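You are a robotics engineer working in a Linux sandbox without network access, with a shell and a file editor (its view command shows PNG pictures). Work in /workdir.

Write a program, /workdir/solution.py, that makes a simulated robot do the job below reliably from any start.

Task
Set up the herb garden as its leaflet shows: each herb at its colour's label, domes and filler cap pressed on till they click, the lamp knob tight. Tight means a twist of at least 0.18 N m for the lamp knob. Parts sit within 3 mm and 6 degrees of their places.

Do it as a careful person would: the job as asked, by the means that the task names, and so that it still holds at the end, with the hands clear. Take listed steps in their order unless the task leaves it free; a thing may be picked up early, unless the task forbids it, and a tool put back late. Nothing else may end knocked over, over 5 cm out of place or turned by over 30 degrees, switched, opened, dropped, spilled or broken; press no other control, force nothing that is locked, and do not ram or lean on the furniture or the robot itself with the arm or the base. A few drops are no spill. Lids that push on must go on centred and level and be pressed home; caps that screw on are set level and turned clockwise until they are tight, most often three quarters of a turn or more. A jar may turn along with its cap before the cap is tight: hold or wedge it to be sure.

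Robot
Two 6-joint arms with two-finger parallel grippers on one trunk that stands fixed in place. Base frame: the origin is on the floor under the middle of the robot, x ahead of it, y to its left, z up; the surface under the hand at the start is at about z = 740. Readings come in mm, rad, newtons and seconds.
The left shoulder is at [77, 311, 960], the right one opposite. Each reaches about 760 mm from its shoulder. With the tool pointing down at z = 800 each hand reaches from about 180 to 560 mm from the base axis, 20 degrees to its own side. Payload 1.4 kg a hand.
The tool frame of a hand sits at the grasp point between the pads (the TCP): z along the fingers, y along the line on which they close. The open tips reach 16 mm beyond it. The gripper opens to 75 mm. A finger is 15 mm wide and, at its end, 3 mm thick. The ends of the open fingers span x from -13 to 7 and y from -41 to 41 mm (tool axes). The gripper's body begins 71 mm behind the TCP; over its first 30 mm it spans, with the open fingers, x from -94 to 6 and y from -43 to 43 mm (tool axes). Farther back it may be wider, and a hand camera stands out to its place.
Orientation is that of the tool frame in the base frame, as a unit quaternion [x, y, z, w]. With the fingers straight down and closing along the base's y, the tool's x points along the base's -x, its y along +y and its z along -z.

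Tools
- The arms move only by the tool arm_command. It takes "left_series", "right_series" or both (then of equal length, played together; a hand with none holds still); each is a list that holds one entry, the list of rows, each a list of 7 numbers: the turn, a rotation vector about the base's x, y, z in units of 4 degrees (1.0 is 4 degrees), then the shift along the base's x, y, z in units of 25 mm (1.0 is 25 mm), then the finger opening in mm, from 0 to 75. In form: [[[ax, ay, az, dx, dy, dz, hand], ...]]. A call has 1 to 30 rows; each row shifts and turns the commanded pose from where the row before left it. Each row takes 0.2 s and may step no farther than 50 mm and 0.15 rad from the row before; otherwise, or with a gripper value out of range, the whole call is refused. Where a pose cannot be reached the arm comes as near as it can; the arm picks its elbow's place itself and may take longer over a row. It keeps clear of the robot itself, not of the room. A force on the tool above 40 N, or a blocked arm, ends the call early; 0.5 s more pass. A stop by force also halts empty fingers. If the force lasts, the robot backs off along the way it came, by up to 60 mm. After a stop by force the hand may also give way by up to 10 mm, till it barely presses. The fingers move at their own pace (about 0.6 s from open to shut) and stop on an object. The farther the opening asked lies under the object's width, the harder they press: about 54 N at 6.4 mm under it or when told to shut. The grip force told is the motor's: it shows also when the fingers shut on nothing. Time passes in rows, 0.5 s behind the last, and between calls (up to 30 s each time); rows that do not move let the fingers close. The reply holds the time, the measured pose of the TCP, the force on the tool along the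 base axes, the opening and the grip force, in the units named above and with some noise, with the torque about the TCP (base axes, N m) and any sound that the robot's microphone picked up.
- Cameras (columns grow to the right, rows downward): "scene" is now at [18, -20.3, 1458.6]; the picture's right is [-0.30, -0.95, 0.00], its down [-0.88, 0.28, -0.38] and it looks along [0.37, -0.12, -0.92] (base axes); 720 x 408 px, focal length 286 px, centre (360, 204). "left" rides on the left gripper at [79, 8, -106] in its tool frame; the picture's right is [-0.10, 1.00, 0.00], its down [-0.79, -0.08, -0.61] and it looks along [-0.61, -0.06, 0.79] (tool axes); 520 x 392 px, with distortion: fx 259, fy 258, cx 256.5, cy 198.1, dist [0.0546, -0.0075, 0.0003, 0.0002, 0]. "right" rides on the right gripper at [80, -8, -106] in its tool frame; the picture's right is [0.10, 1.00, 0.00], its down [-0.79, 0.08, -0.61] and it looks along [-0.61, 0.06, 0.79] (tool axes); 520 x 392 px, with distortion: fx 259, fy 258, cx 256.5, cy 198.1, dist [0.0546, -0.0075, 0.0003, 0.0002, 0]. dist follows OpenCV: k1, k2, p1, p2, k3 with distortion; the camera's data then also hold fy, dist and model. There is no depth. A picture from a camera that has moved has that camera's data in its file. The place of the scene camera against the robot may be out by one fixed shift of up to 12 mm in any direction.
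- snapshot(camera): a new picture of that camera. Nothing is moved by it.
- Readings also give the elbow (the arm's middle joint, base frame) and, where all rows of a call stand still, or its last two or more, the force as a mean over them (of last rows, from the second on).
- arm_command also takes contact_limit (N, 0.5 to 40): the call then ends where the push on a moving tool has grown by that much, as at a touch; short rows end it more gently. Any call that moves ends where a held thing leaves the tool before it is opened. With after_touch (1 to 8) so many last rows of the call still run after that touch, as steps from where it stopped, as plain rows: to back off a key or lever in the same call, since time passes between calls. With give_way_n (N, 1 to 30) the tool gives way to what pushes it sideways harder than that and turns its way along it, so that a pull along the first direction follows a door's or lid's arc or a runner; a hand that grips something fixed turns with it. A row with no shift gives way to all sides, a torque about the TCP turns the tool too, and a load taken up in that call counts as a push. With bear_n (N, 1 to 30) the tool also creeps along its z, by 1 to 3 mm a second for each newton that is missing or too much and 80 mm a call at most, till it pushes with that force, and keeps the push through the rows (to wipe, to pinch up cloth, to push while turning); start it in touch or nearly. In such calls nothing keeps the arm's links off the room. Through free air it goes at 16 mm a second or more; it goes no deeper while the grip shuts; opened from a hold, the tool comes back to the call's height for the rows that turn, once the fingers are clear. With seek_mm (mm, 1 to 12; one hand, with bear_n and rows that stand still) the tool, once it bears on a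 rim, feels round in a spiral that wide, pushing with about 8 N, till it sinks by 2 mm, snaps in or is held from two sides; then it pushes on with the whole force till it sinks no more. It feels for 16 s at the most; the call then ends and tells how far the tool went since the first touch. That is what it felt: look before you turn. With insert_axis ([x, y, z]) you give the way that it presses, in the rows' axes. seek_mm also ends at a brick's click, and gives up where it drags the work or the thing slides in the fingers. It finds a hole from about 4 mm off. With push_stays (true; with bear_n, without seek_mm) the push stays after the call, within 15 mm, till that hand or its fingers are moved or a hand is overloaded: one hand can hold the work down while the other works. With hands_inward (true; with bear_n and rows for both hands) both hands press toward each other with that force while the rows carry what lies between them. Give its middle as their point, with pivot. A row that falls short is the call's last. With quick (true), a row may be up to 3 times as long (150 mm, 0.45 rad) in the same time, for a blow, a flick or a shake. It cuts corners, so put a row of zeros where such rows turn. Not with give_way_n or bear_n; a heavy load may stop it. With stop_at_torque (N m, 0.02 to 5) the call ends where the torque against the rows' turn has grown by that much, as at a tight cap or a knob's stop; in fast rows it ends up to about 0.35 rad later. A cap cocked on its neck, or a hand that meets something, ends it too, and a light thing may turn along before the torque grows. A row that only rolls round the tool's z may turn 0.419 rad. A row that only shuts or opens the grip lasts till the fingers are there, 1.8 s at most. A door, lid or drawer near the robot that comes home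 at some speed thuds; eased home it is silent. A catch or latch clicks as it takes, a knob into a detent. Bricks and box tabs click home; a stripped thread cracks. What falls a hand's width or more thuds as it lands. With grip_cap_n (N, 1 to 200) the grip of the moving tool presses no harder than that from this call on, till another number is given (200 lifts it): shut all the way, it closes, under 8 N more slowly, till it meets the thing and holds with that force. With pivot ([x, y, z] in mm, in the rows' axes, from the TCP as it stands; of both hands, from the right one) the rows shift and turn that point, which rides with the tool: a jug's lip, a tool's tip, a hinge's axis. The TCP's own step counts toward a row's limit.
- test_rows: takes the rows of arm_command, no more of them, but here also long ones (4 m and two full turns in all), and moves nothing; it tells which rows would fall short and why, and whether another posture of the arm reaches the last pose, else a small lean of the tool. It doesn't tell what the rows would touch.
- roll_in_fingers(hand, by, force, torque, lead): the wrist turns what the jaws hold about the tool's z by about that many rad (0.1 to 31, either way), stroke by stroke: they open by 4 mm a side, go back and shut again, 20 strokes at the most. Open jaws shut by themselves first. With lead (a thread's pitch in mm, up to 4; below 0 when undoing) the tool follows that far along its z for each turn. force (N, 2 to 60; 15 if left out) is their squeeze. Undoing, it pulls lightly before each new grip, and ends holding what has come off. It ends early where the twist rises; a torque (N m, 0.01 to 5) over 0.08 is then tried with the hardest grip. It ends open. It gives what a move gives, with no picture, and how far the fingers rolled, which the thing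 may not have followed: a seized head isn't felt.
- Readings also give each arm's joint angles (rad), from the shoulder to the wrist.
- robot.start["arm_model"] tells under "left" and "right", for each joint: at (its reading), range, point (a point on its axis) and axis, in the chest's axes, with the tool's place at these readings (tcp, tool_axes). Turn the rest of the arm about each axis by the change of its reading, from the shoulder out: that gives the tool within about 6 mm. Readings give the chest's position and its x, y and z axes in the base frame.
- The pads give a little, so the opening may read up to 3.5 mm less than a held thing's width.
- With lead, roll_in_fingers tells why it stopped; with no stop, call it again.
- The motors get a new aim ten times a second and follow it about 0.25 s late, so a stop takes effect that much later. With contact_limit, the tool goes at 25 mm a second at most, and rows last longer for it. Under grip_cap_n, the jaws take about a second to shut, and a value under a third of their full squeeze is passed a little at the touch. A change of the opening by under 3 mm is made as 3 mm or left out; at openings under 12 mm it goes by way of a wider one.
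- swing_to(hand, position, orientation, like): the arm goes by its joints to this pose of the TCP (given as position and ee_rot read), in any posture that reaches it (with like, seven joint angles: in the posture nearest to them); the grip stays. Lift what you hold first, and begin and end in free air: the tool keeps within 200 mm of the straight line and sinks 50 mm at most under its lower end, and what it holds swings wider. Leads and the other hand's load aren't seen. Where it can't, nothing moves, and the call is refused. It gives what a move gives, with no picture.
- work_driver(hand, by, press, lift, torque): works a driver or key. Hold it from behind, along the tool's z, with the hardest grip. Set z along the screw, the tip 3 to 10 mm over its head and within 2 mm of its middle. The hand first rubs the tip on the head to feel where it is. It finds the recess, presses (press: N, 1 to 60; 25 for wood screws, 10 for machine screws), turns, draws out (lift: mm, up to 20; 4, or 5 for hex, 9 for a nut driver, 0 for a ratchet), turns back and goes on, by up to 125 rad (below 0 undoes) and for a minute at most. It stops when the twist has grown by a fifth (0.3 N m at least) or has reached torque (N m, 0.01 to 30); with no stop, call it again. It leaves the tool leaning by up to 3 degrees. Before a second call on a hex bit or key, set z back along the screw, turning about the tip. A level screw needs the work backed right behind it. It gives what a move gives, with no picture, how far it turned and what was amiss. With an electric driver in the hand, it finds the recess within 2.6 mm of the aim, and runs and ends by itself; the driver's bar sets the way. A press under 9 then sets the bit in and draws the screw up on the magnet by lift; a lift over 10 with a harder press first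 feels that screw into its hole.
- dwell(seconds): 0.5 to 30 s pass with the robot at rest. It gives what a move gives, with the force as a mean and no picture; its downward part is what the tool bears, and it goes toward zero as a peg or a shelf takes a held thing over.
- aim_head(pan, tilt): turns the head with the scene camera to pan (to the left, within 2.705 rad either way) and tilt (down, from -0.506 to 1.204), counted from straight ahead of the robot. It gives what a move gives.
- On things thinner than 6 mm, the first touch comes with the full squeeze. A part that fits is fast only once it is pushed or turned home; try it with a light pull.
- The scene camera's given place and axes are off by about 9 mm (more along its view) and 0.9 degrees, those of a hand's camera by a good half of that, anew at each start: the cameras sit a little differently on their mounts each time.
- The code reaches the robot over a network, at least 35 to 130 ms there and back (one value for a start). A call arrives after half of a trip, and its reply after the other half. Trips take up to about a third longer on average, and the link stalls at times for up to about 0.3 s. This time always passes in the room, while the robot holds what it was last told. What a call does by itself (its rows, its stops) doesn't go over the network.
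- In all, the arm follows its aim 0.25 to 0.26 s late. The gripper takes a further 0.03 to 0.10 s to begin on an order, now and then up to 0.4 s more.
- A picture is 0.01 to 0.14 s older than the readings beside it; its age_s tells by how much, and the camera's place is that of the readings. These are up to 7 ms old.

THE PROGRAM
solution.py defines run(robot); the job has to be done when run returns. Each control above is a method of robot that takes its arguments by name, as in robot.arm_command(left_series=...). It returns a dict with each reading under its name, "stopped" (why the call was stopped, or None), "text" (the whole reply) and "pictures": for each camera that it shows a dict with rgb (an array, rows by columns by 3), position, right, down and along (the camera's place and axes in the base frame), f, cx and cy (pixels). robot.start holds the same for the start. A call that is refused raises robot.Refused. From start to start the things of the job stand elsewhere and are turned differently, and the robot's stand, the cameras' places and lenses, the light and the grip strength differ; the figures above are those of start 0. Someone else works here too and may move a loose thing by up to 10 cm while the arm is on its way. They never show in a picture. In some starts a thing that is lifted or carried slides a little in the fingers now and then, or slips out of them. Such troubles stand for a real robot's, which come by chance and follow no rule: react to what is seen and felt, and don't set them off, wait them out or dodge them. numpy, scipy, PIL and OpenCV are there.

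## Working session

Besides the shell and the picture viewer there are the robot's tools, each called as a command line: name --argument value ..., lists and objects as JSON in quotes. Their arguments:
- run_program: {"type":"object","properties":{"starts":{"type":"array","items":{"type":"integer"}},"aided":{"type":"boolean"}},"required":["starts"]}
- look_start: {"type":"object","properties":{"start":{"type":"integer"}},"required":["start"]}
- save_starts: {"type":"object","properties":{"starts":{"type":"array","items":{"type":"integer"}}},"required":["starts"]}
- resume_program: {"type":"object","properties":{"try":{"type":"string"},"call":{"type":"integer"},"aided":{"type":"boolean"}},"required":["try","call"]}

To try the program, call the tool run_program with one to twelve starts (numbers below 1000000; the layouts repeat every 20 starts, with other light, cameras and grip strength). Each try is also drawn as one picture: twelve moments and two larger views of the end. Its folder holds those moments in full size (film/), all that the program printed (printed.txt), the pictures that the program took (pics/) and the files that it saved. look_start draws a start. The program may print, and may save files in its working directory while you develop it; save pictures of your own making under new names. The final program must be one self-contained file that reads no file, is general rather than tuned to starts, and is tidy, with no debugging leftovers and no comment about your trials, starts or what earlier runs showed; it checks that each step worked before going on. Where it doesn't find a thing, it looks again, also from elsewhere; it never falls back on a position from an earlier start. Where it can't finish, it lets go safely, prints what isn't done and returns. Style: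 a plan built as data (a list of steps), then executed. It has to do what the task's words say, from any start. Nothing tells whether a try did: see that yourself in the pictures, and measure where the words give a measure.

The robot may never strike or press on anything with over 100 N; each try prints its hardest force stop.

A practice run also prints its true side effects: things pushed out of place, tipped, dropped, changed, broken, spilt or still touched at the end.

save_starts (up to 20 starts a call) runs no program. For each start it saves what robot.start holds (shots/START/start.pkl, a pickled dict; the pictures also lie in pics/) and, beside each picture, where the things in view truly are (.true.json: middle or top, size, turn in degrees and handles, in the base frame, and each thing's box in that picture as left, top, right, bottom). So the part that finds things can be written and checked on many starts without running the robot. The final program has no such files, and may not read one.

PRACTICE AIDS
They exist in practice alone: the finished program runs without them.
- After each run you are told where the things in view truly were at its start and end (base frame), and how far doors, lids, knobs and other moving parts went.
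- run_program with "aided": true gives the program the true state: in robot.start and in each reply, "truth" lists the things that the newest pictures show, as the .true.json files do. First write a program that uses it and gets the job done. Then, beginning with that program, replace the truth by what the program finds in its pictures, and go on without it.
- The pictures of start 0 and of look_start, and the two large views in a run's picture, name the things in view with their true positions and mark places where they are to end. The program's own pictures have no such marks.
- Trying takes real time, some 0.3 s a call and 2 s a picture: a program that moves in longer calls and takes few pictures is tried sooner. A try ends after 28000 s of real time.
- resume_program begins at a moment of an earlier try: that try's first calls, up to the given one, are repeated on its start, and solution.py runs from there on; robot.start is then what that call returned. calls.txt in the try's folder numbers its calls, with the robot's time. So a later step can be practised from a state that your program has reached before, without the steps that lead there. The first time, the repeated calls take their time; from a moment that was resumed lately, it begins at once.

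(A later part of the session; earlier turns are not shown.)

```bash
cd /workdir && ls src dev && wc -l src/* && grep -n "def screw" -A75 src/*.py | head -220
```

```text
dev:
__pycache__
ba.py
ba1.pkl
ba2.pkl
ba2.py
base.py
build.py
cam.py
crop.py
dims.json
ed.py
err.pkl
fing.pkl
geo2.py
harness.py
kin.py
kitp.py
lk.py
mont.py
par.sh
raw.py
replay.py
rs.py
rv.sh
sol_030.py
st.sh
survey.pkl
t1.py
t10.py
t11.py
t12.py
t13.py
t14.py
t15.py
t16.py
t17.py
t18.py
t19.py
t2.py
t20.py
t21.py
t22.py
t23.py
t24.py
t25.py
t26.py
t27.py
t28.py
t3.py
t30.py
t31.py
t32.py
t33.py
t34.py
t35.py
t36.py
t37.py
t38.py
t39.py
t4.py
t40.py
t41.py
t42.py
t43.py
t44.py
t45.py
t46.py
t47.py
t48.py
t49.py
t5.py
t50.py
t51.py
t52.py
t53.py
t54.py
t55.py
t56.py
t57.py
t58.py
t59.py
t6.py
t60.py
t61.py
t7.py
t8.py
t9.py
vis.py
when.py
x_knob.py
zm.py
zr.py

src:
__pycache__
a_geom.py
b_kit.py
c_chain.py
d_sight.py
e_arm.py
f_bench.py
g_way.py
h_skills.py
h_trouble.py
head.txt
i_job.py
      0 src/__pycache__
    329 src/a_geom.py
    163 src/b_kit.py
     68 src/c_chain.py
    256 src/d_sight.py
    161 src/e_arm.py
    252 src/f_bench.py
    234 src/g_way.py
    242 src/h_skills.py
    121 src/h_trouble.py
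      6 src/head.txt
    150 src/i_job.py
   1982 totalwc: src/__pycache__: Is a directory
```

```bash
cd /workdir && cat src/head.txt src/h_skills.py src/i_job.py
```

```text
"""Sets up the herb garden as its leaflet shows.

The parts are found by laying models of them on the cameras' pictures. The same pictures correct the soft arms
before every grasp and every insertion. PLAN, at the end, lists the steps; each one checks its result, and after
a trouble it begins again from how things then stand.
"""
from g_way import *

# ---------------------------------------------------------------- handling parts

DRAG = 3.0                                                # N that it takes to slide the empty tank
PECKS = np.array([(0, 0), (1, 0), (-1, 0), (0, 1), (0, -1), (2, 0), (-2, 0), (1, 1), (-1, -1), (1, -1), (-1, 1), (3, 0), (-3, 0)]) * (1.7, 1.2)
TIGHT = 0.3                                               # N m, well over what is asked: the reading is rough


def downward(forces):
    return np.outer(forces, [0, 0, -1, 0, 0, 0])


def behold(bench, arm, thing, least=0.3):
    """Looks at a thing, which has to be there; twice if it shows badly."""
    for _ in range(2):
        share, count = share_of(bench.look(arm, thing), bench.group(thing))
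        if share >= least or count < (40 if arm.held else 12):
            return
        arm.play([], 3)
    thing.lost = not thing.host and bool(thing.kind.count)
    raise Trouble(f"the {thing.name} is not where it was")


def servo(bench, arm, goal, focus, within, point=TIP, looks=3):
    """Moves and looks by turns till that point of the tool is at its place; goal() follows what is seen."""
    for done in range(1, looks + 3):
        was = focus.pose
        arm.settle(goal(), within, point=point, tries=2)
        behold(bench, arm, focus, 0 if focus.shape.clear else 0.2)
        if apart(was, focus.pose) > 10:
            raise Trouble(f"the {focus.name} has moved")
        miss = carry(arm.pose, point) - carry(goal(), point)
        spare = 0 if done < looks else 2 if done < looks + 2 else 6
        if np.hypot(*miss[:2]) < within + 0.3 + spare and abs(miss[2]) < 1 + within + spare:
            return
    raise Trouble(f"the {arm.side} hand does not get to the {focus.name}")


def take(bench, thing, choose, lift=24, blind=False):
    """Picks a thing up by the grasp that choose() gives, and chooses anew if the thing has moved meanwhile."""
    for _ in range(4):
        grasp, planned = choose(), thing.pose
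        if not grasp:
            raise Trouble(f"no hand can bring the {thing.name} to its place")
        arm, tool = grasp.arm, grasp.tool
        only(bench, arm)
        arm.opening = grasp.width + grasp.play
        closing = (planned @ tool)[:3, 1]
        up = unit(UP - closing * closing[2])
        over = np.max((carry(planned, thing.shape.points) - carry(planned @ tool, TIP)) @ up) + 10
        back = pose(over * up if over < 70 else about("z", yaw_of(planned @ tool)) @ (-45, 0, 10))
        travel(bench, arm, back @ planned @ tool)
        bench.look(arm) if blind else behold(bench, arm, thing)
        if apart(planned, thing.pose) < 15:
            break
    arm.settle(back @ thing.pose @ tool, 2.5, tries=2)
    servo(bench, arm, lambda: thing.pose @ tool, thing, 1.2)
    arm.fingers(0, thing.kind.squeeze)
    if abs(arm.width - grasp.width) > 4.5:
        thing.lost = True
        raise Trouble(f"the fingers missed the {thing.name}")
    for focus in (thing, None):
        closing = arm.pose[:3, 1]
        thing.pose = pose(closing * (closing @ carry(arm.pose, PAD) - closing @ carry(thing.pose @ tool, PAD))) @ thing.pose
        if focus:
            bench.look(arm, focus)
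    arm.held, arm.grasp, arm.span, thing.refuge = thing, inverse(arm.pose) @ thing.pose, grasp.width, thing.pose
    bench.hush()
    arm.glide(arm.line(raised(arm.pose, lift), 6))
    return grasp


def let_go(arm):
    """Opens the fingers a little and draws them up."""
    arm.held = None
    arm.fingers(min(arm.width + 11, 75))
    arm.glide(arm.leaning(arm.line(raised(arm.pose, 25), 8)))


def put_down(bench, arm, place):
    """Sets the held part on the mat, or into its stand."""
    part = arm.held
    only(bench, arm)
    if part.stand and np.allclose(place[:3, 3], part.stand.pose[:3, 3], atol=5):
        insert(bench, arm, part.stand, pose(turn=(inverse(part.stand.pose) @ place)[:3, :3]), part.stand.kind.height, 0.6, 3)
    else:
        travel(bench, arm, raised(place, 12) @ inverse(arm.grasp))
        for height in (4, 4, -1.5):
            bench.look(arm)
            arm.follow(arm.leaning(arm.line(raised(place, height) @ inverse(arm.grasp), 4)))
    part.lost = not part.upright or place[2, 3] > bench.level + 5
    part.pose = part.pose if part.lost else lying(part.pose, bench.level)
    let_go(arm)
    if not part.lost:
        behold(bench, arm, part)


def insert(bench, arm, host, seat, depth, within, push):
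    """Brings the held part into its seat on the host, which it enters from so many mm above."""
    part = arm.held

    def goal(height, aside=(0, 0)):
        return pose(about("z", yaw_of(arm.pose)) @ (*aside, height)) @ host.pose @ seat @ inverse(arm.grasp)

    def height():
        return part.pose[2, 3] - (host.pose @ seat)[2, 3]

    only(bench, arm)
    for _ in range(3):
        was = host.pose
        travel(bench, arm, goal(depth + 12))
        behold(bench, arm, host)
        if apart(was, host.pose) < 15:
            break
    for aside in PECKS:
        servo(bench, arm, lambda: goal(depth + 3, aside), host, within, arm.grasp[:3, 3])
        arm.follow(arm.line(goal(max(depth - 6, -1), aside), 3))
        bench.look(arm, host)
        if height() < depth - 3:
            break
        arm.glide(arm.line(goal(depth + 3, aside), 4))
    else:
        raise Trouble(f"the {part.name} does not go in")
    for load in (load for load in (0, 3, 6, 9, 13, 18, 24) if load <= push):
        if height() < 1.2:
            break
        way = arm.line(goal(-1.5), 5)
        arm.follow(way + way[-1:], downward([0] * len(way) + [load]))
        bench.look(arm, host)
    arm.follow([raised(arm.pose, -0.5)] * 2)


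def press(bench, arm, part, host, force):
    """Presses on a part with the shut fingertips, harder and harder, till it clicks or the force is reached."""
    top = part.pose @ pose(part.kind.height * UP)
    turn = arm.leaning([pose(top[:3, 3] + 50 * UP, pointing(np.clip(yaw_of(arm.pose), -45, 45), 6))])[0][:3, :3]
    top = inverse(host.pose) @ top

    def goal(height):
        return pose((host.pose @ top)[:3, 3] + height * UP - turn @ lowest_tip(turn), turn)

    only(bench, arm)
    travel(bench, arm, goal(14))
    arm.fingers(0, 10)
    servo(bench, arm, lambda: goal(6), host, 1.2)
    arm.follow(arm.line(goal(-1), 3), rest=0)
    load = 0
    with contextlib.suppress(Stopped):
        while load < force and not bench.clicked() and (goal(0) - arm.pose)[2, 3] < 4 + load / 6:
            load += 4
            arm.follow([goal(-2)] * 2, downward([load - 2, load]))
            print("   pressed", load, arm.force, between(goal(0), arm.pose)[:3], bench.clicked())
        arm.follow([goal(-2)] * 3, downward(load * np.array([0.6, 0.3, 0])), rest=0)
    arm.follow(arm.leaning([goal(5), goal(15), goal(25)]))


def draw_tank(bench, goal):
    """Draws the empty tank over the mat by its front wall."""
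    tank = bench.one("tank")
    arm = take(bench, tank, lambda: choose_grasp(bench, tank, goal, 30), lift=2).arm
    tool = inverse(arm.grasp)
    for _ in range(7):
        step = between(tank.pose, goal)
        if np.hypot(*step[:2]) < 7:
            break
        way = arm.line(raised(nudged(goal, -step * [1, 1, 0, 0, 0, 1] * max(0, 1 - 70 / np.hypot(*step[:2]))), 2) @ tool, 10)
        arm.follow(way, [np.r_[DRAG * unit(step[:2]), 0, 0, 0, 0]] * len(way))
        bench.look(arm)
    arm.follow(arm.line(lying(tank.pose, bench.level) @ inverse(arm.grasp), 4))
    tank.pose = lying(tank.pose, bench.level)
    let_go(arm)
    behold(bench, arm, tank)
    park(bench, arm)


def push_tank(bench, goal):
    """Pushes the tank away over the mat, with the back of an open finger flat on its front wall."""
    tank = bench.one("tank")
    arm = bench.nearest(tank.middle)
    turn = about("y", -9) @ pointing(-90 * arm.sign, 0)
    tool = pose((-TANK[0], 0, 50) - turn @ (-8, 42.5 * arm.sign, 0), turn)
    only(bench, arm)
    arm.opening, load = 75, 2.5 * DRAG
    travel(bench, arm, tank.pose @ pose((-25, 0, 0)) @ tool)
    bench.look(arm, tank)
    servo(bench, arm, lambda: tank.pose @ pose((-6, 0, 0)) @ tool, tank, 1.5)
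    for _ in range(16):
        step = between(tank.pose, goal) * [1, 1, 0, 0, 0, 1]
        left = step[:3] @ tank.pose[:3, 0]
        if left < 14:
            break
        aim = nudged(tank.pose, step * min(0.5, 30 / left))
        way = arm.line(aim @ tool, 5)
        arm.follow(way, [np.r_[load * tank.pose[:3, 0], 0, 0, 0]] * len(way))
        short = (aim @ tool - arm.pose)[:3, 3] @ tank.pose[:3, 0]
        load = np.clip(load + 0.1 * short, 0, 12)
        move(bench.group(tank), aim @ pose((-short, 0, 0)) @ inverse(tank.pose))
        if share_of(bench.look(arm, tank), bench.group(tank))[0] < 0.4:
            break
        print("   pushed", round(left), round(short), round(load, 1), between(tank.pose, goal) * np.repeat([1, 57.3], 3))
    arm.follow(arm.line(tank.pose @ pose((-30, 0, 0)) @ tool, 6))
    bench.look(arm, tank)
    park(bench, arm)


def screw(bench, knob):
    """Turns the knob clockwise, stroke by stroke, till it is down on the lamp and two strokes in a row end at the torque."""
    lamp, yaws, tilt = knob.host, np.arange(120, -121, -6), 30

    def hold(yaw):
        axis = knob.pose @ pose(turn=about("z", -yaw_of(knob.pose)))
        return axis @ gripping(knob.kind.tips, yaw, tilt)

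    arm, yaws = max(((arm, yaws[arm.reaches([hold(yaw) for yaw in yaws], 16)]) for arm in bench.arms), key=lambda pair: len(pair[1]))
    if len(yaws) < 6:
        raise Trouble("the knob is out of reach")
    only(bench, arm)
    arm.opening, stops = 42, 0
    travel(bench, arm, raised(hold(yaws[0]), 25))
    bench.look(arm, lamp)
    for stroke in range(60):
        servo(bench, arm, lambda: hold(yaws[0]), lamp, 2, PAD, 2)
        arm.fingers(0, knob.kind.squeeze)
        if abs(arm.width - knob.kind.widths[0]) > 4.5:
            let_go(arm)
            if bench.look(arm, lamp, knob)[knob][0] < 0.3:
                knob.host, knob.lost = None, True
            raise Trouble("the fingers missed the knob")
        try:
            arm.follow([hold(yaw) for yaw in yaws[1:]], downward(np.linspace(1.5, 0, len(yaws) - 1)), stop_at_torque=TIGHT)
            stops = 0
        except Stopped:
            stops += 1
        print("   stroke", stroke, stops, yaws[0], round(yaw_of(arm.pose)), arm.force, 100 * arm.torque, arm.width, "knob", (inverse(lamp.pose) @ knob.pose)[:3, 3], "lamp", np.degrees(spin_of(lamp.pose)))
        arm.fingers(42)
        if stops or stroke % 3 == 2:
            bench.look(arm, lamp, knob)
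        if stops >= 2 and (inverse(lamp.pose) @ knob.pose)[2, 3] < BOSS + 2.5:
            return arm.glide(arm.leaning(arm.line(raised(arm.pose, 35), 8)))
        arm.glide([hold(yaw) for yaw in np.linspace(yaw_of(arm.pose), yaws[0], len(yaws) * 2 // 3)])
    raise Trouble("the knob does not get tight")
from h_trouble import *

# ---------------------------------------------------------------- the job

BEHIND = pose((178, 0, 0))                                # where the deck can wait, from the tank


@dataclasses.dataclass
class Joint:
    """How a part goes onto its host. It enters `depth` mm above its seat, aimed to `within` mm, and may be pushed in
    with `push` N while it is held. rest is where it settles under its own weight, if that differs from the seat."""
    part: str
    seat: np.ndarray
    depth: float
    within: float
    push: float = 6
    clicks: bool = False
    host: str = "tank"
    rest: np.ndarray = None


def lift_deck(bench):
    """Takes the deck so that it could be left behind the tank, and holds it aside."""
    deck = bench.one("deck")
    recover(bench, deck)
    park(bench, fetch(bench, deck, raised(bench.site @ BEHIND, RIM), 0).arm)


def bring_tank(bench):
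    """Draws the tank to where the deck lay: there both hands reach all of it."""
    tank, deck = bench.one("tank"), bench.one("deck")
    recover(bench, deck)
    if apart(tank.pose, bench.site) > 15:
        draw_tank(bench, bench.site)
    if apart(tank.pose, bench.site) > 20:
        raise Trouble("the tank has not come near enough")
    deck.refuge = tank.pose @ BEHIND


def return_tank(bench):
    recover(bench)
    push_tank(bench, bench.home)
    if apart(bench.one("tank").pose, bench.home) > 40:
        raise Trouble("the tank is not back in its place")


def rests_at(part, T):
    miss = inverse(T) @ part.pose
    turned = abs(np.sin(np.radians(yaw_of(miss) * part.kind.folds / 2)))
    return np.linalg.norm(miss[:3, 3]) < 3.5 and lean_of(miss) < 6 and turned < 0.1


def fit_in(bench, part, host, joint):
    """Fetches a part, puts it into its seat and sees that it rests there. Tells which arm did it."""
    grasp = fetch(bench, part, host.pose @ joint.seat, joint.depth + 15)
    arm, turn = grasp.arm, pose(turn=about("z", yaw_of(inverse(host.pose @ joint.seat) @ grasp.goal)))
    if part.name == "deck":
        host.shape = TANK_IN_SHADE
    insert(bench, arm, host, joint.seat @ turn, joint.depth, joint.within, joint.push)
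    left_at, rest = part.pose, (joint.seat if joint.rest is None else joint.rest) @ turn
    part.pose = host.pose @ rest
    let_go(arm)
    share, count = bench.look(arm, host, part)[part]
    print(" placed", part.name, round(share, 2), count, between(host.pose @ rest, part.pose) * np.repeat([1, 57.3], 3))
    if not part.shape.clear and count > 20 and (share < 0.55 or not rests_at(part, host.pose @ rest)):
        part.pose, part.lost = left_at, True
        raise Trouble(f"the {part.name} is not in its place")
    return arm


def build(bench, joint):
    """Builds one part on, unless it is on already."""
    host, rest = bench.one(joint.host), joint.seat if joint.rest is None else joint.rest
    name = bench.herbs[HOLES.index(tuple(rest[:2, 3]))] if joint.part == "plug" else joint.part

    def distance(thing):
        return np.linalg.norm(between(thing.pose, host.pose @ rest)[:2])

    if any(thing.host and distance(thing) < 20 for thing in bench.named(name)):
        return
    recover(bench, bench.one("deck"), [host.pose @ T for T in [rest] + [pose((*hole, rest[2, 3])) for hole in HOLES]])
    part = min((thing for thing in bench.named(name) if not thing.host), key=distance)
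    arm = bench.nearest(part.middle) if rests_at(part, host.pose @ rest) else fit_in(bench, part, host, joint)
    if name == "deck":
        move(bench.group(host), lying(part.pose, bench.level) @ inverse(host.pose))
    part.host, part.pose = host, host.pose @ rest
    try:
        for force in (24, 36):
            if joint.clicks and not bench.clicked():
                press(bench, arm, part, host, force)
    finally:
        part.host = None if joint.clicks and not bench.clicked() else host
    if not part.host:
        rid(bench, take(bench, part, lambda: choose_grasp(bench, part, part.pose, 30), blind=True).arm)
        raise Trouble(f"the {name} does not click")
    bench.hush()


def tighten(bench, joint):
    build(bench, joint)
    recover(bench)
    screw(bench, bench.one(joint.part))


def clear_hands(bench):
    for arm in bench.arms:
        if arm.held:
            rid(bench, arm)
        if arm.opening == 0:
            let_go(arm)
        park(bench, arm)


KNOB = Joint("knob", pose((85.8, 0, 24.4), about("y", 2.3)), 8, 0.5, push=3, host="lamp")
PLAN = [
    ("find the parts", Bench.survey),
    ("lift the deck aside", lift_deck),
    ("draw the tank within reach", bring_tank),
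    ("filter into the tank", build, Joint("filter", pose((*FILTER_POCKET, FLOOR)), 11.7, 0.6, push=24)),
    ("pump into the tank", build, Joint("pump", pose((*PUMP_POCKET, FLOOR)), 10, 0.6, push=13)),
    ("deck onto the tank", build, Joint("deck", pose((0, 0, 51)), 7, 0.6)),
    ("filler cap pressed on", build, Joint("cap", pose((*FILLER, 55)), 8, 0.5, push=0, clicks=True)),
    *[("basket into the deck", build, Joint("basket", pose((*hole, 25)), 38, 1.5)) for hole in HOLES],
    *[("herb at its label", build, Joint("plug", pose((*hole, 28.7)), 44, 1.2, push=3)) for hole in HOLES],
    *[("dome pressed on", build, Joint("dome", pose((*hole, 65.8)), 7, 0.6, push=0, clicks=True)) for hole in HOLES],
    ("mast into its socket", build, Joint("mast", pose((*SOCKET, 12)), 44, 0.5, push=24)),
    ("lamp onto the mast", build, Joint("lamp", pose((0, 0, 147.6)), 18, 0.5, rest=pose((-1.3, 0, 143.2), about("y", -3.3)))),
    ("knob onto its screw", build, KNOB),
    ("knob tight", tighten, KNOB),
    ("garden back to the tank's place", return_tank),
]


def attempt(bench, words, action, *arguments):
    """Does one step; after a trouble the step begins again from how things then stand."""
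    for _ in range(6):
        try:
            action(bench, *arguments)
            return True
        except (Trouble, bench.robot.Refused) as trouble:
            print(f"{words}: {trouble}")
    return False


def run(robot):
    bench = Bench(robot)
    undone = [step[0] for step in itertools.dropwhile(lambda step: attempt(bench, *step), PLAN)]
    if not attempt(bench, "hands clear", clear_hands):
        undone.append("hands clear")
    print("not done: " + "; ".join(undone) if undone else "the herb garden is set up")
```

```bash
cd /workdir && cat src/e_arm.py src/h_trouble.py
```

```text
from c_chain import *

# ---------------------------------------------------------------- moving a soft arm

STIFFNESS = np.array([80.0, 80, 80, 10, 10, 10])          # N m per rad
SLACK = np.array([4.8, 14.4, 5.5, 3.8, 4, 3.6]) / 1000    # rad by which a joint trails its aim
PLAY = np.array([2, 0.9, 0, 0, 0.5, 0.4]) / 1000          # rad by which it trails its reading
BENT = 0.5                                                # rad at the elbow: a straighter arm is unsteady
FLAWS = np.diag(np.repeat([0.03, 3, 0.02, 3], [6, 3, 3, 3]))
BULK = np.array([(82, 0, -109, 1), (0, 0, -190, 1)])      # camera and wrist, which keep off the robot's trunk
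UNSTEADY = np.diag(np.repeat([0.9, 0.004], 3))            # what steady flaws leave unexplained of the tool's pose


class Trouble(Exception):
    """A step did not go as it should."""


class Stopped(Trouble):
    """The robot ended a move early."""


class Arm:
    """Poses are true ones. They come from the joints by a chain whose flaws are learnt from the hand's camera,
    plus the error that the last picture still showed."""

    def __init__(self, robot, side):
        self.robot, self.side, self.sign = robot, side, 1 if side == "left" else -1
        self.chain, self.ideal, self.doubt = Chain(robot.start, side), Chain(robot.start, side), FLAWS ** 2
        self.q = self.ideal.rest
        self.error, self.way, self.sag = np.zeros((3, 6))
        self.read(robot.start)
        self.aim, self.opening = self.told, 75
        self.mount = inverse(self.pose) @ Picture(robot.start["pictures"][side]).told
        self.held = self.grasp = self.span = None
        self.heard = ""

    def read(self, reply):
        angles = np.array(reply[self.side + "_joint angles"])[self.chain.real]
        self.q = np.clip(self.q, angles - PLAY, angles + PLAY)
        self.told = pose(reply[self.side + "_position"], Rotation.from_quat(reply[self.side + "_ee_rot"]).as_matrix())
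        self.width, self.force = reply[self.side + "_grip_width"], np.array(reply[self.side + "_contact_force"])
        self.torque = np.array(reply[self.side + "_ft_torque"])

    @property
    def pose(self):
        return nudged(self.chain.forward(self.q)[0], self.error)

    def spread(self):
        """How far the tool's pose may be out."""
        slopes = self.chain.bending(self.q)
        return np.linalg.cholesky(slopes @ self.doubt @ slopes.T + UNSTEADY ** 2)

    def learn(self, q, true_pose):
        """Takes in where the tool was seen at these joint angles; a surprise counts for less."""
        slopes, miss = self.chain.bending(q), between(self.chain.forward(q)[0], true_pose)
        known = slopes @ self.doubt @ slopes.T
        surprise = miss @ np.linalg.solve(known + UNSTEADY ** 2, miss)
        gain = self.doubt @ slopes.T @ np.linalg.inv(known + UNSTEADY ** 2 * (1 + surprise / 3))
        self.chain.bend(gain @ miss)
        self.doubt = self.doubt - gain @ slopes @ self.doubt + (FLAWS / 300) ** 2

    def correct(self, true_pose):
        self.learn(self.q, true_pose)
        self.error = between(self.chain.forward(self.q)[0], true_pose)

    def as_read(self, poses):
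        poses = np.array(poses)
        poses[..., :3, 3] -= self.error[:3]
        poses[..., :3, :3] = spin(-self.error[3:]) @ poses[..., :3, :3]
        return poses

    def reaches(self, poses, spare=0):
        """Which of these poses are in reach, with so many mm to spare."""
        poses = self.as_read(poses)
        bulk = poses @ BULK.T
        free = np.all((bulk[..., 0, :] > 195) | (np.abs(bulk[..., 1, :]) > 230), -1)
        poses[..., :2, 3] += spare * unit(poses[..., :2, 3] - self.chain.points[0, :2])
        q, miss = self.chain.solve(poses, self.chain.rest)
        play = np.minimum(q - self.chain.low, self.chain.high - q).min(-1)
        return free & (miss < 0.5) & (play > 0.005 * spare) & (q[..., 2] > BENT)

    def leaning(self, poses):
        """The poses, leant back toward the shoulder as far as it takes to reach them."""
        leans = np.radians(np.arange(0, 36, 3))
        axes = [np.cross(np.r_[unit(T[:2, 3] - self.chain.points[0, :2]), 0], UP) for T in poses]
        tries = np.array([[nudged(T, np.r_[0, 0, 0, lean * axis]) for lean in leans] for T, axis in zip(poses, axes)])
        least = self.reaches(tries.reshape(-1, 4, 4), 4).reshape(len(poses), -1).argmax(1)
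        eased = np.max(least - np.abs(np.subtract.outer(range(len(poses)), range(len(poses)))), 1)
        return list(tries[np.arange(len(poses)), eased])

    def play(self, aims, rest=1, **options):
        """Commands these poses one after the other."""
        rows = []
        for aim in aims:
            step = between(self.aim, aim)
            n = int(max(np.linalg.norm(step[:3]) / 48, np.linalg.norm(step[3:]) / 0.145)) + 1
            rows += [[*(np.degrees(step[3:]) / 4 / n).tolist(), *(step[:3] / 25 / n).tolist(), float(self.opening)]] * n
            self.aim = aim
        rows += [[0.0] * 6 + [float(self.opening)]] * rest
        for first in range(0, len(rows), 30):
            reply = self.robot.arm_command(**{self.side + "_series": [rows[first:first + 30]]}, **options)
            self.read(reply)
            self.heard += reply["text"]
            if reply["stopped"]:
                self.aim = self.told
            if self.held:
                self.keep(reply["stopped"] or "")
            if reply["stopped"]:
                raise Stopped(f"the {self.side} arm stopped: {reply['stopped']}")

    def keep(self, stop):
        """Carries the held thing along, unless it has slipped out."""
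        thing = self.held
        thing.pose = self.pose @ self.grasp
        if "left the tool" in stop or self.width < self.span - 6:
            self.held, thing.lost = None, True
            raise Trouble(f"the {thing.name} has slipped out of the fingers")

    def follow(self, poses, loads=None, rest=1, **options):
        """One pose a row, each joint led by its friction; loads are what the tool is to exert (N, N m)."""
        self.error = self.error * np.exp(-(apart(self.pose, poses[-1]) / 80) ** 2)
        for seed in (self.q, self.chain.rest):
            path, miss = self.chain.solve(self.as_read(poses), seed)
            if miss.max() < 3:
                break
        else:
            raise Trouble(f"the {self.side} arm does not reach")
        aims, turning = [], self.q.copy()
        for k, q in enumerate(path):
            ahead = path[min(k + 1, len(path) - 1)] - turning
            moves = np.abs(ahead) > 0.0008
            self.way, turning = np.where(moves, np.sign(ahead), self.way), np.where(moves, q, turning)
            aims.append(q + self.way * SLACK)
            if loads is not None:
                aims[-1] += (loads[k] * np.repeat([0.001, 1], 3)) @ self.chain.forward(path[k])[1] / STIFFNESS
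        self.play([nudged(aim, self.sag) for aim in self.ideal.forward(np.array(aims))[0]], rest, **options)
        return between(*self.ideal.forward(np.array([self.q, path[-1]]))[0])

    def line(self, goal, pace):
        """Poses on the straight way to the goal, at most `pace` mm apart, easing in at the end."""
        start = self.pose
        step = between(start, goal)
        n = int(max(np.linalg.norm(step[:3]), 250 * np.linalg.norm(step[3:])) / pace * 1.4) + 1
        return [nudged(start, step * (1 - (1 - k / n) ** 1.4)) for k in range(1, n + 1)]

    def glide(self, poses):
        """Follows poses through free air, and learns from where the tool comes to rest."""
        most = np.repeat([4, 0.016], 3)
        self.sag = np.clip(self.sag + 0.3 * np.clip(self.follow(poses), -most, most), -4 * most, 4 * most)

    def settle(self, goal, within, pace=12, point=(0, 0, 0), tries=3):
        """Goes to the goal, till the given point of the tool is within so many mm of its place."""
        for _ in range(tries):
            miss = carry(self.pose, point) - carry(goal, point)
            if np.hypot(*miss[:2]) < within and abs(miss[2]) < 0.6 + within and np.linalg.norm(between(self.pose, goal)[3:]) < 0.01 + 0.01 * within:
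                break
            self.glide(self.line(goal, pace))

    def fingers(self, opening, squeeze=None):
        self.opening = opening
        self.play([], 2, **({"grip_cap_n": squeeze} if squeeze else {}))
from h_skills import *

# ---------------------------------------------------------------- after a trouble


def glance(bench, place, height, aside):
    """A view of a place from so much higher, turned aside from the arm's own direction: the picture, and what hides things."""
    place = np.r_[np.clip(place[:2], *bench.extent), min(place[2], bench.level + 100)]
    for arm in bench.arms:
        if arm.held and arm.sign * place[1] > 120:
            rid(bench, arm)
    arm = bench.nearest(place)
    only(bench, arm)
    arm.opening = 75
    x, y = place[:2] - arm.chain.points[0, :2]
    turn = about("z", np.degrees(np.arctan2(y, x))) @ about("y", -np.clip((np.hypot(x, y) - 400) / 8, 0, 35)) @ pointing(aside, 0)
    travel(bench, arm, pose(place + height * turn[:, 2] / turn[2, 2], turn))
    bench.look(arm)
    return bench.picture, bench.standing() + bench.screens(arm)


def resemblance(picture, thing):
    """How well the picture's colours show a thing. Of the mast, whose metal may look any way, the black end counts for half."""
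    alike = max(0.3, *(likeness(picture, shape, thing.pose[None], 0)[0] for shape in [thing.shape, *thing.kind.guises]))
    return (alike + likeness(picture, TENON, thing.pose[None], 0)[0]) / 2 if thing.name == "mast" else alike


def rate(relief, thing, T, views, spread):
    """(merit, pose) of a guess at a thing's pose, once it is fitted to some views. It should neither float nor sink into the mat."""
    guess = Thing(thing.name, T, thing.shape)
    views = [(picture, [guess], screens) for picture, screens in views]
    fit(views, [Freedom([guess], spread)], (5, 4, 3), (3, 2), placed=False)
    merits = []
    for view in views:
        share, count = Outline(*view, True).agreement()[guess]
        merits.append(share * count / (count + 6) + 0.6 * resemblance(view[0], guess))
    height = guess.pose[2, 3]
    amiss = max(relief.heights.min() + guess.shape.depth(guess.pose) - height, height - relief.ground(guess.pose[None], guess.shape)[0])
    return np.mean(merits) - 0.03 * max(amiss - 3, 0), guess.pose


def guesses(bench, relief, thing, view, place, reach, likely=()):
    """The best (merit, pose) that a view offers for a thing, within reach of a place or at one of the likely poses."""
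    ground, poses = functools.partial(relief.ground, shape=thing.shape), list(likely)
    stances = thing.kind.stances()
    for stance, shape in [(stance, thing.shape) for stance in stances] + list(zip(stances, thing.kind.guises)):
        folds = thing.kind.folds if abs(stance[2, 2]) > 0.9 else 1
        found = search(view[0], shape, folds, stance, *np.clip(place[:2] + [[-reach], [reach]], *REGION), 1, ground)
        found = [T for score, T in found[:3] if score > 0.15]
        poses += found + [slanted(view[0], shape, T, ground) for T in found[:2]]
    poses += [T @ END_FOR_END for T in poses if thing.name == "mast" and lean_of(T) > 45]
    rated = [rate(relief, thing, T, [view], loose(3, 1, 2, 6)) for T in poses]
    twins = [other.middle for other in bench.standing() if other.name == thing.name]
    rated = [(merit, T) for merit, T in rated if all(np.linalg.norm(carry(T, thing.shape.middle) - at) > 15 for at in twins)]
    return sorted(rated, key=lambda pair: -pair[0])[:5]


def seek(bench, thing, likely=()):
    """Looks for a lost thing, from where it was last outward, and makes sure of it from a second side."""
    likely = [thing.pose, *likely] + ([thing.stand.pose] if thing.stand else [])
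    last = np.r_[np.clip(thing.middle[:2], *bench.extent), bench.level + 30]
    places = [np.array((x, y, last[2])) for x in np.linspace(*bench.extent[:, 0], 5)[1::2] for y in np.linspace(*bench.extent[:, 1], 9)[1::2]]
    places = [last] + sorted(places, key=lambda place: np.linalg.norm(place - last))
    for k, place in enumerate(places[:1] + places + places[1:]):
        aside = 30 * (-1) ** (k + k // (len(places) + 1))
        view, relief = glance(bench, place, max(120, thing.kind.height + 10), aside), Relief(bench, [arm.held for arm in bench.arms])
        rated = guesses(bench, relief, thing, view, place, 150, likely)
        print("  glance", place, [round(float(merit), 2) for merit, _ in rated])
        if rated and rated[0][0] > 0.75:
            place = carry(rated[0][1], thing.shape.middle)
            second = glance(bench, place, max(85, thing.shape.radius + 50), -aside)
            rated += guesses(bench, relief, thing, second, place, 25)
            merit, T = max((rate(relief, thing, T, [view, second], loose(4, 4, 6, 8)) for _, T in rated), key=lambda pair: pair[0])
            print("  second", round(merit, 2), T[:3, 3], round(lean_of(T)))
            if merit > 0.85:
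                T = thing.kind.righted(T)
                flat = lean_of(T) < 8 and abs(T[2, 3] - bench.level) < 4
                move(bench.group(thing), (lying(T, bench.level) if flat else T) @ inverse(thing.pose))
                thing.lost = False
                return True
    return False


def rid(bench, arm):
    """Leaves what the arm holds on a free place; failing that, at its refuge."""
    thing = arm.held
    if thing.name == "tank":
        thing.pose = lying(thing.pose, bench.level)
        return let_go(arm)
    costs, places = free_places(bench, Relief(bench, [thing]), thing, Grasp(arm, inverse(arm.grasp), arm.width), thing.refuge[:3, :3])
    put_down(bench, arm, places[costs.argmin()] if len(places) and thing.name not in ("deck", "mast") else thing.refuge)


def recover(bench, keep=None, likely=()):
    """Frees the hands of all but the thing to keep, and finds what is lost."""
    for arm in bench.arms:
        if arm.held and arm.held is not keep:
            rid(bench, arm)
        if not arm.held and arm.opening == 0:
            let_go(arm)
    for thing in bench.things:
        if thing.lost and not seek(bench, thing, likely):
            if not (thing.shape.clear and likely):
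                raise Trouble(f"the {thing.name} is not to be found")
            thing.pose, thing.lost = likely[0], False      # clear plastic doesn't show on the deck: it is felt for


def fetch(bench, thing, goal, rise):
    """Picks a thing up to bring it to the goal, after setting it upright and within reach if need be."""
    for arm in bench.arms:
        if arm.held is thing:
            return Grasp(arm, inverse(arm.grasp), arm.span, goal)
    for _ in range(6):
        if choose_grasp(bench, thing, goal, rise):
            break
        if bench.idle() == bench.arms:
            moved = next_to_move(bench, thing)
            grasp = take(bench, moved, lambda: choose_turn(bench, moved))
            put_down(bench, grasp.arm, grasp.goal)
        recover(bench)
    return take(bench, thing, lambda: choose_grasp(bench, thing, goal, rise))
```

```bash
cd /workdir && cat dev/build.py dev/harness.py dev/ed.py; ls runs | tail -30; grep -h -i "torque\|left the tool" runs/033_start14/calls.txt | cut -c1-260 | tail -8; grep -n "stroke" runs/033_start14/printed.txt | tail -30
```

```text
"""src -> one tidy file"""
import re,sys,glob
parts=[]
for f in sorted(glob.glob('/workdir/src/[a-i]_*.py')):
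    s=re.sub(r'(?m)^from [a-i]_\w+ import \*\n','',open(f).read())
    s=re.sub(r'(?m)^ *(if .*: )?print\(" .*\n','',s)
    parts.append(s.strip('\n'))
s=open('/workdir/src/head.txt').read()+'\n\n\n'.join(parts)+'\n'
for a,b in [('shares = refit((picture, self.things, hand), Freedom([picture, *hand]','refit((picture, self.things, hand), Freedom([picture, *hand]'),
 ('''self.width, self.force = reply[self.side + "_grip_width"], np.array(reply[self.side + "_contact_force"])
        self.torque = np.array(reply[self.side + "_ft_torque"])''','self.width = reply[self.side + "_grip_width"]')]:
    assert a in s,a
    s=s.replace(a,b)
open(sys.argv[1] if sys.argv[1:] else '/workdir/solution.py','w').write(s); compile(s,'s','exec'); print(s.count('\n'),'lines; longest',max(map(len,s.split('\n'))))
import sys,os,pickle,time,traceback,io,re; sys.path[:0]=['/workdir/src']
import numpy as np, cv2
import i_job as J
from i_job import *
from vis import draw,frame_of,NAMES
import h_skills,f_bench,h_trouble,g_way
np.set_printoptions(precision=1,suppress=True,linewidth=200)
LOG=None
def short(s): return re.sub(r' +',' ',s).replace('[ ','[').replace(' ]',']').replace('-0. ','0 ').replace('. ',' ').replace('.]',']')
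def log(*a): print(*a,file=LOG or sys.stdout,flush=True)
class Proxy:
    def __init__(s,r): s.r=r; s.start=r.start; s.Refused=r.Refused; s.n=0; s.truth=None; s.clock=0
    def __getattr__(s,k):
        f=getattr(s.r,k)
        def g(**kw):
            s.n+=1; rep=f(**kw)
            if rep.get('truth') is not None: s.truth=rep['truth']['things'] if isinstance(rep['truth'],dict) else rep['truth']
            s.clock=rep.get('clock',s.clock)
            for l in rep['text'].split('\n'):
                if any(w in l.lower() for w in('heard','crack','out of reach','click','thud','snap')): log('  SOUND',s.n,l[:300])
            if rep.get('stopped'): log('  STOP',s.n,rep['stopped'])
            s.last=rep
            return rep
        return g
SH={**{('s',n):k.shape for n,k in KIT.items()},**{('k',n):k for n,k in KIT.items()},('s','shade'):TANK_IN_SHADE}; ID={id(v):k for k,v in SH.items()}
def dumps(B):
    f=io.BytesIO(); p=pickle.Pickler(f); p.persistent_id=lambda o:'robot' if o is B.robot else 'none' if isinstance(o,Picture) else ID.get(id(o)); p.dump(B); return f.getvalue()
def loads(b,R):
    p=pickle.Unpickler(io.BytesIO(b)); p.persistent_load=lambda k:R if k=='robot' else None if k=='none' else SH[k]; return p.load()
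def true_of(truth,t,F):
    c=[carry(F,e['centre']) for e in truth or [] if e['name'].startswith(NAMES.get(t.name,'?'))]
    return min(c,key=lambda p:np.linalg.norm(p-t.middle)) if c else None
def pack(raw): return {**{k:v for k,v in raw.items() if k!='rgb'},'rgb':cv2.imencode('.png',np.asarray(raw['rgb']))[1]}
def unpack(raw): return {**raw,'rgb':cv2.imdecode(raw['rgb'],1)}
_look=Bench.look; D=np.repeat([1,57.3],3)
def look(B,arm,focus=None,placed=None):
    R=B.robot; p0=arm.pose; g0=arm.grasp; f0=focus.pose if focus else None; before=dumps(B)
    sh=_look(B,arm,focus,placed)
    f=sys._getframe(1)
    while f.f_code.co_name in('servo','behold','<lambda>'): f=f.f_back
    s='%d %.0fs %s %s tcp%s y%.0f t%.0f fix%s w%.1f %.2f'%(R.n,R.clock,f.f_code.co_name,arm.side[0],arm.pose[:3,3].round(),yaw_of(arm.pose),np.degrees(np.arcsin(arm.pose[2,0]))*-1,between(p0,arm.pose)*D,arm.width,share_of(sh,B.standing(),100)[0])
    if focus: s+=' | %s %.2f/%d d%s'%(focus.name,*share_of(sh,B.group(focus)),(between(f0,focus.pose)*D)[[0,1,5]])
    part=arm.held or placed
    if part:
        s+=' | %s %.2f/%d'%(part.name,*sh[part])
        if arm.held and np.abs(g0-arm.grasp).max()>1e-4: s+=' SLID%s'%(between(g0,arm.grasp)*D)
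        rel=inverse(B.named('tank')[0].pose)@part.pose; s+=' rel%s'%(rel[:3,3])
    for t in (focus,part):
        if t is not None and hasattr(B,'F') and true_of(R.truth,t,B.F) is not None and t.name not in('tank','lamp'): s+=' E:%s%s'%(t.name[:3],t.middle-true_of(R.truth,t,B.F))
    log(short(s))
    if LOG:
        os.makedirs('looks',exist_ok=True)
        ix=lambda t:None if t is None else B.things.index(t)
        pickle.dump((pack(R.last['pictures'][arm.side]),before,B.arms.index(arm),ix(focus),ix(placed),R.truth),open('looks/%04d.pkl'%R.n,'wb'))
    return sh
Bench.look=look
_snap=Bench.snap
def snap(B,c):
    p=_snap(B,c)
    if LOG and sys._getframe(1).f_code.co_name=='survey':
        os.makedirs('looks',exist_ok=True); pickle.dump((pack(B.robot.last['pictures'][c]),dumps(B),c,B.robot.truth),open('looks/s%04d.pkl'%B.robot.n,'wb'))
    return p
Bench.snap=snap
_print=print
def both(*a,**k):
    log('P',short(' '.join(map(str,a))))
    if LOG and not str(a[0]).startswith(' ') and '(forced)' not in str(a[0]): _print(str(a[0])[:110])
J.print=h_skills.print=f_bench.print=h_trouble.print=g_way.print=both
DROP={}; STEP=[0]
_play=Arm.play
def play(arm,aims,rest=1,**o):
    fs=[]; f=sys._getframe(1)
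    while f: fs.append(f.f_code.co_name); f=f.f_back
    if arm.held and STEP[0] in DROP and 'travel' in fs and 'rid' not in fs:
        r=min(DROP.pop(STEP[0]),len(aims)-3); t=arm.held; arm.held=None; w=arm.opening; a0=arm.aim; rows=[]
        for k,aim in enumerate(aims[:r+3]):
            st=between(a0,aim); a0=aim; rows.append([*(np.degrees(st[3:])/4).tolist(),*(st[:3]/25).tolist(),float(w if k<r else min(arm.width+6,75))])
        arm.aim=a0; arm.read(arm.robot.arm_command(**{arm.side+'_series':[rows]})); _play(arm,[],2)
        t.pose=arm.pose@arm.grasp; t.lost=True; log('DROPPED',t.name,'row',r,'of',len(aims),t.middle)
        raise Trouble(f'(forced) the {t.name} has slipped')
    return _play(arm,aims,rest,**o)
Arm.play=play
_seek=h_trouble.seek
def seek(B,t,likely=()):
    ok=_seek(B,t,likely); tr=true_of(B.robot.truth,t,B.F); log(short('SOUGHT %s %s at %s lean %.0f true %s'%(t.name,ok,t.middle,lean_of(t.pose),tr))); return ok
h_trouble.seek=seek
_turn=h_trouble.choose_turn
def choose_turn(B,t):
    g=_turn(B,t)
    if g: log(short('TURN %s %s lean %.0f>%.0f tilt %.0f>%.0f yaw %.0f>%.0f w%.0f to %s'%(t.name,g.arm.side[0],lean_of(t.pose),lean_of(g.goal),tilt_of(t.pose@g.tool),tilt_of(g.goal@g.tool),yaw_of(t.pose@g.tool),yaw_of(g.goal@g.tool),g.width,g.goal[:3,3])))
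    return g
h_trouble.choose_turn=choose_turn
def main(robot,resume=None,first=0,last=99,after=None,before=None,file=None,drops=None):
    global LOG
    LOG=open('log.txt','w'); R=Proxy(robot); t0=time.time()
    try:
        if resume: b,R.n=pickle.load(open(f'/workdir/runs/{resume}/state{file or first}.pkl','rb')); B=loads(b,R)
        else: B=Bench(R); pickle.dump(dict(R.start),open('start.pkl','wb'))
        if before: before(B)
        DROP.update(drops or {})
        for k,step in list(enumerate(J.PLAN))+[(len(J.PLAN),None)]:
            if k<first: continue
            if k==1: B.F,*q=frame_of([(t.name,t.pose) for t in B.things]); log('survey level %.1f'%B.level,np.array(q),[carry(inverse(B.F),t.pose[:3,3]) for t in B.named('mat')])
            pickle.dump((dumps(B),R.n),open(f'state{k}.pkl','wb')); log('== STEP',k,'call',R.n,step and step[0])
            if k>last or step is None: break
            STEP[0]=k
            if not J.attempt(B,*step):
                both('GAVE UP at %d %s'%(k,step[0]))
                if not drops or k in(1,2,5,19,20,21): break
                J.attempt(B,'clear',J.clear_hands); B.things=[t for t in B.things if not t.lost]
                for t in B.things:
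                    if not t.upright: t.name='junk'; t.kind=KIT['holder']
        if after: after(B)
        J.attempt(B,'clear',J.clear_hands)
    except Exception: traceback.print_exc(limit=-3,file=sys.stdout); log(traceback.format_exc())
    print('calls',R.n,'clock %.0f real %.0f'%(R.clock,time.time()-t0))
def edit(path,*pairs):
    path='/workdir/'+path; s=open(path).read()
    for a,b in zip(pairs[::2],pairs[1::2]):
        assert a in s,(path,a)
        s=s.replace(a,b)
    open(path,'w').write(s)
030_start43
031_start33
031_start39
031_start41
032_start0
032_start1
032_start10
032_start11
032_start2
032_start3
032_start4
032_start5
032_start6
032_start7
032_start8
032_start9
033_start12
033_start13
033_start14
033_start15
033_start16
033_start17
033_start18
033_start19
033_start20
033_start21
033_start22
033_start23
034_start16
035_start16
```

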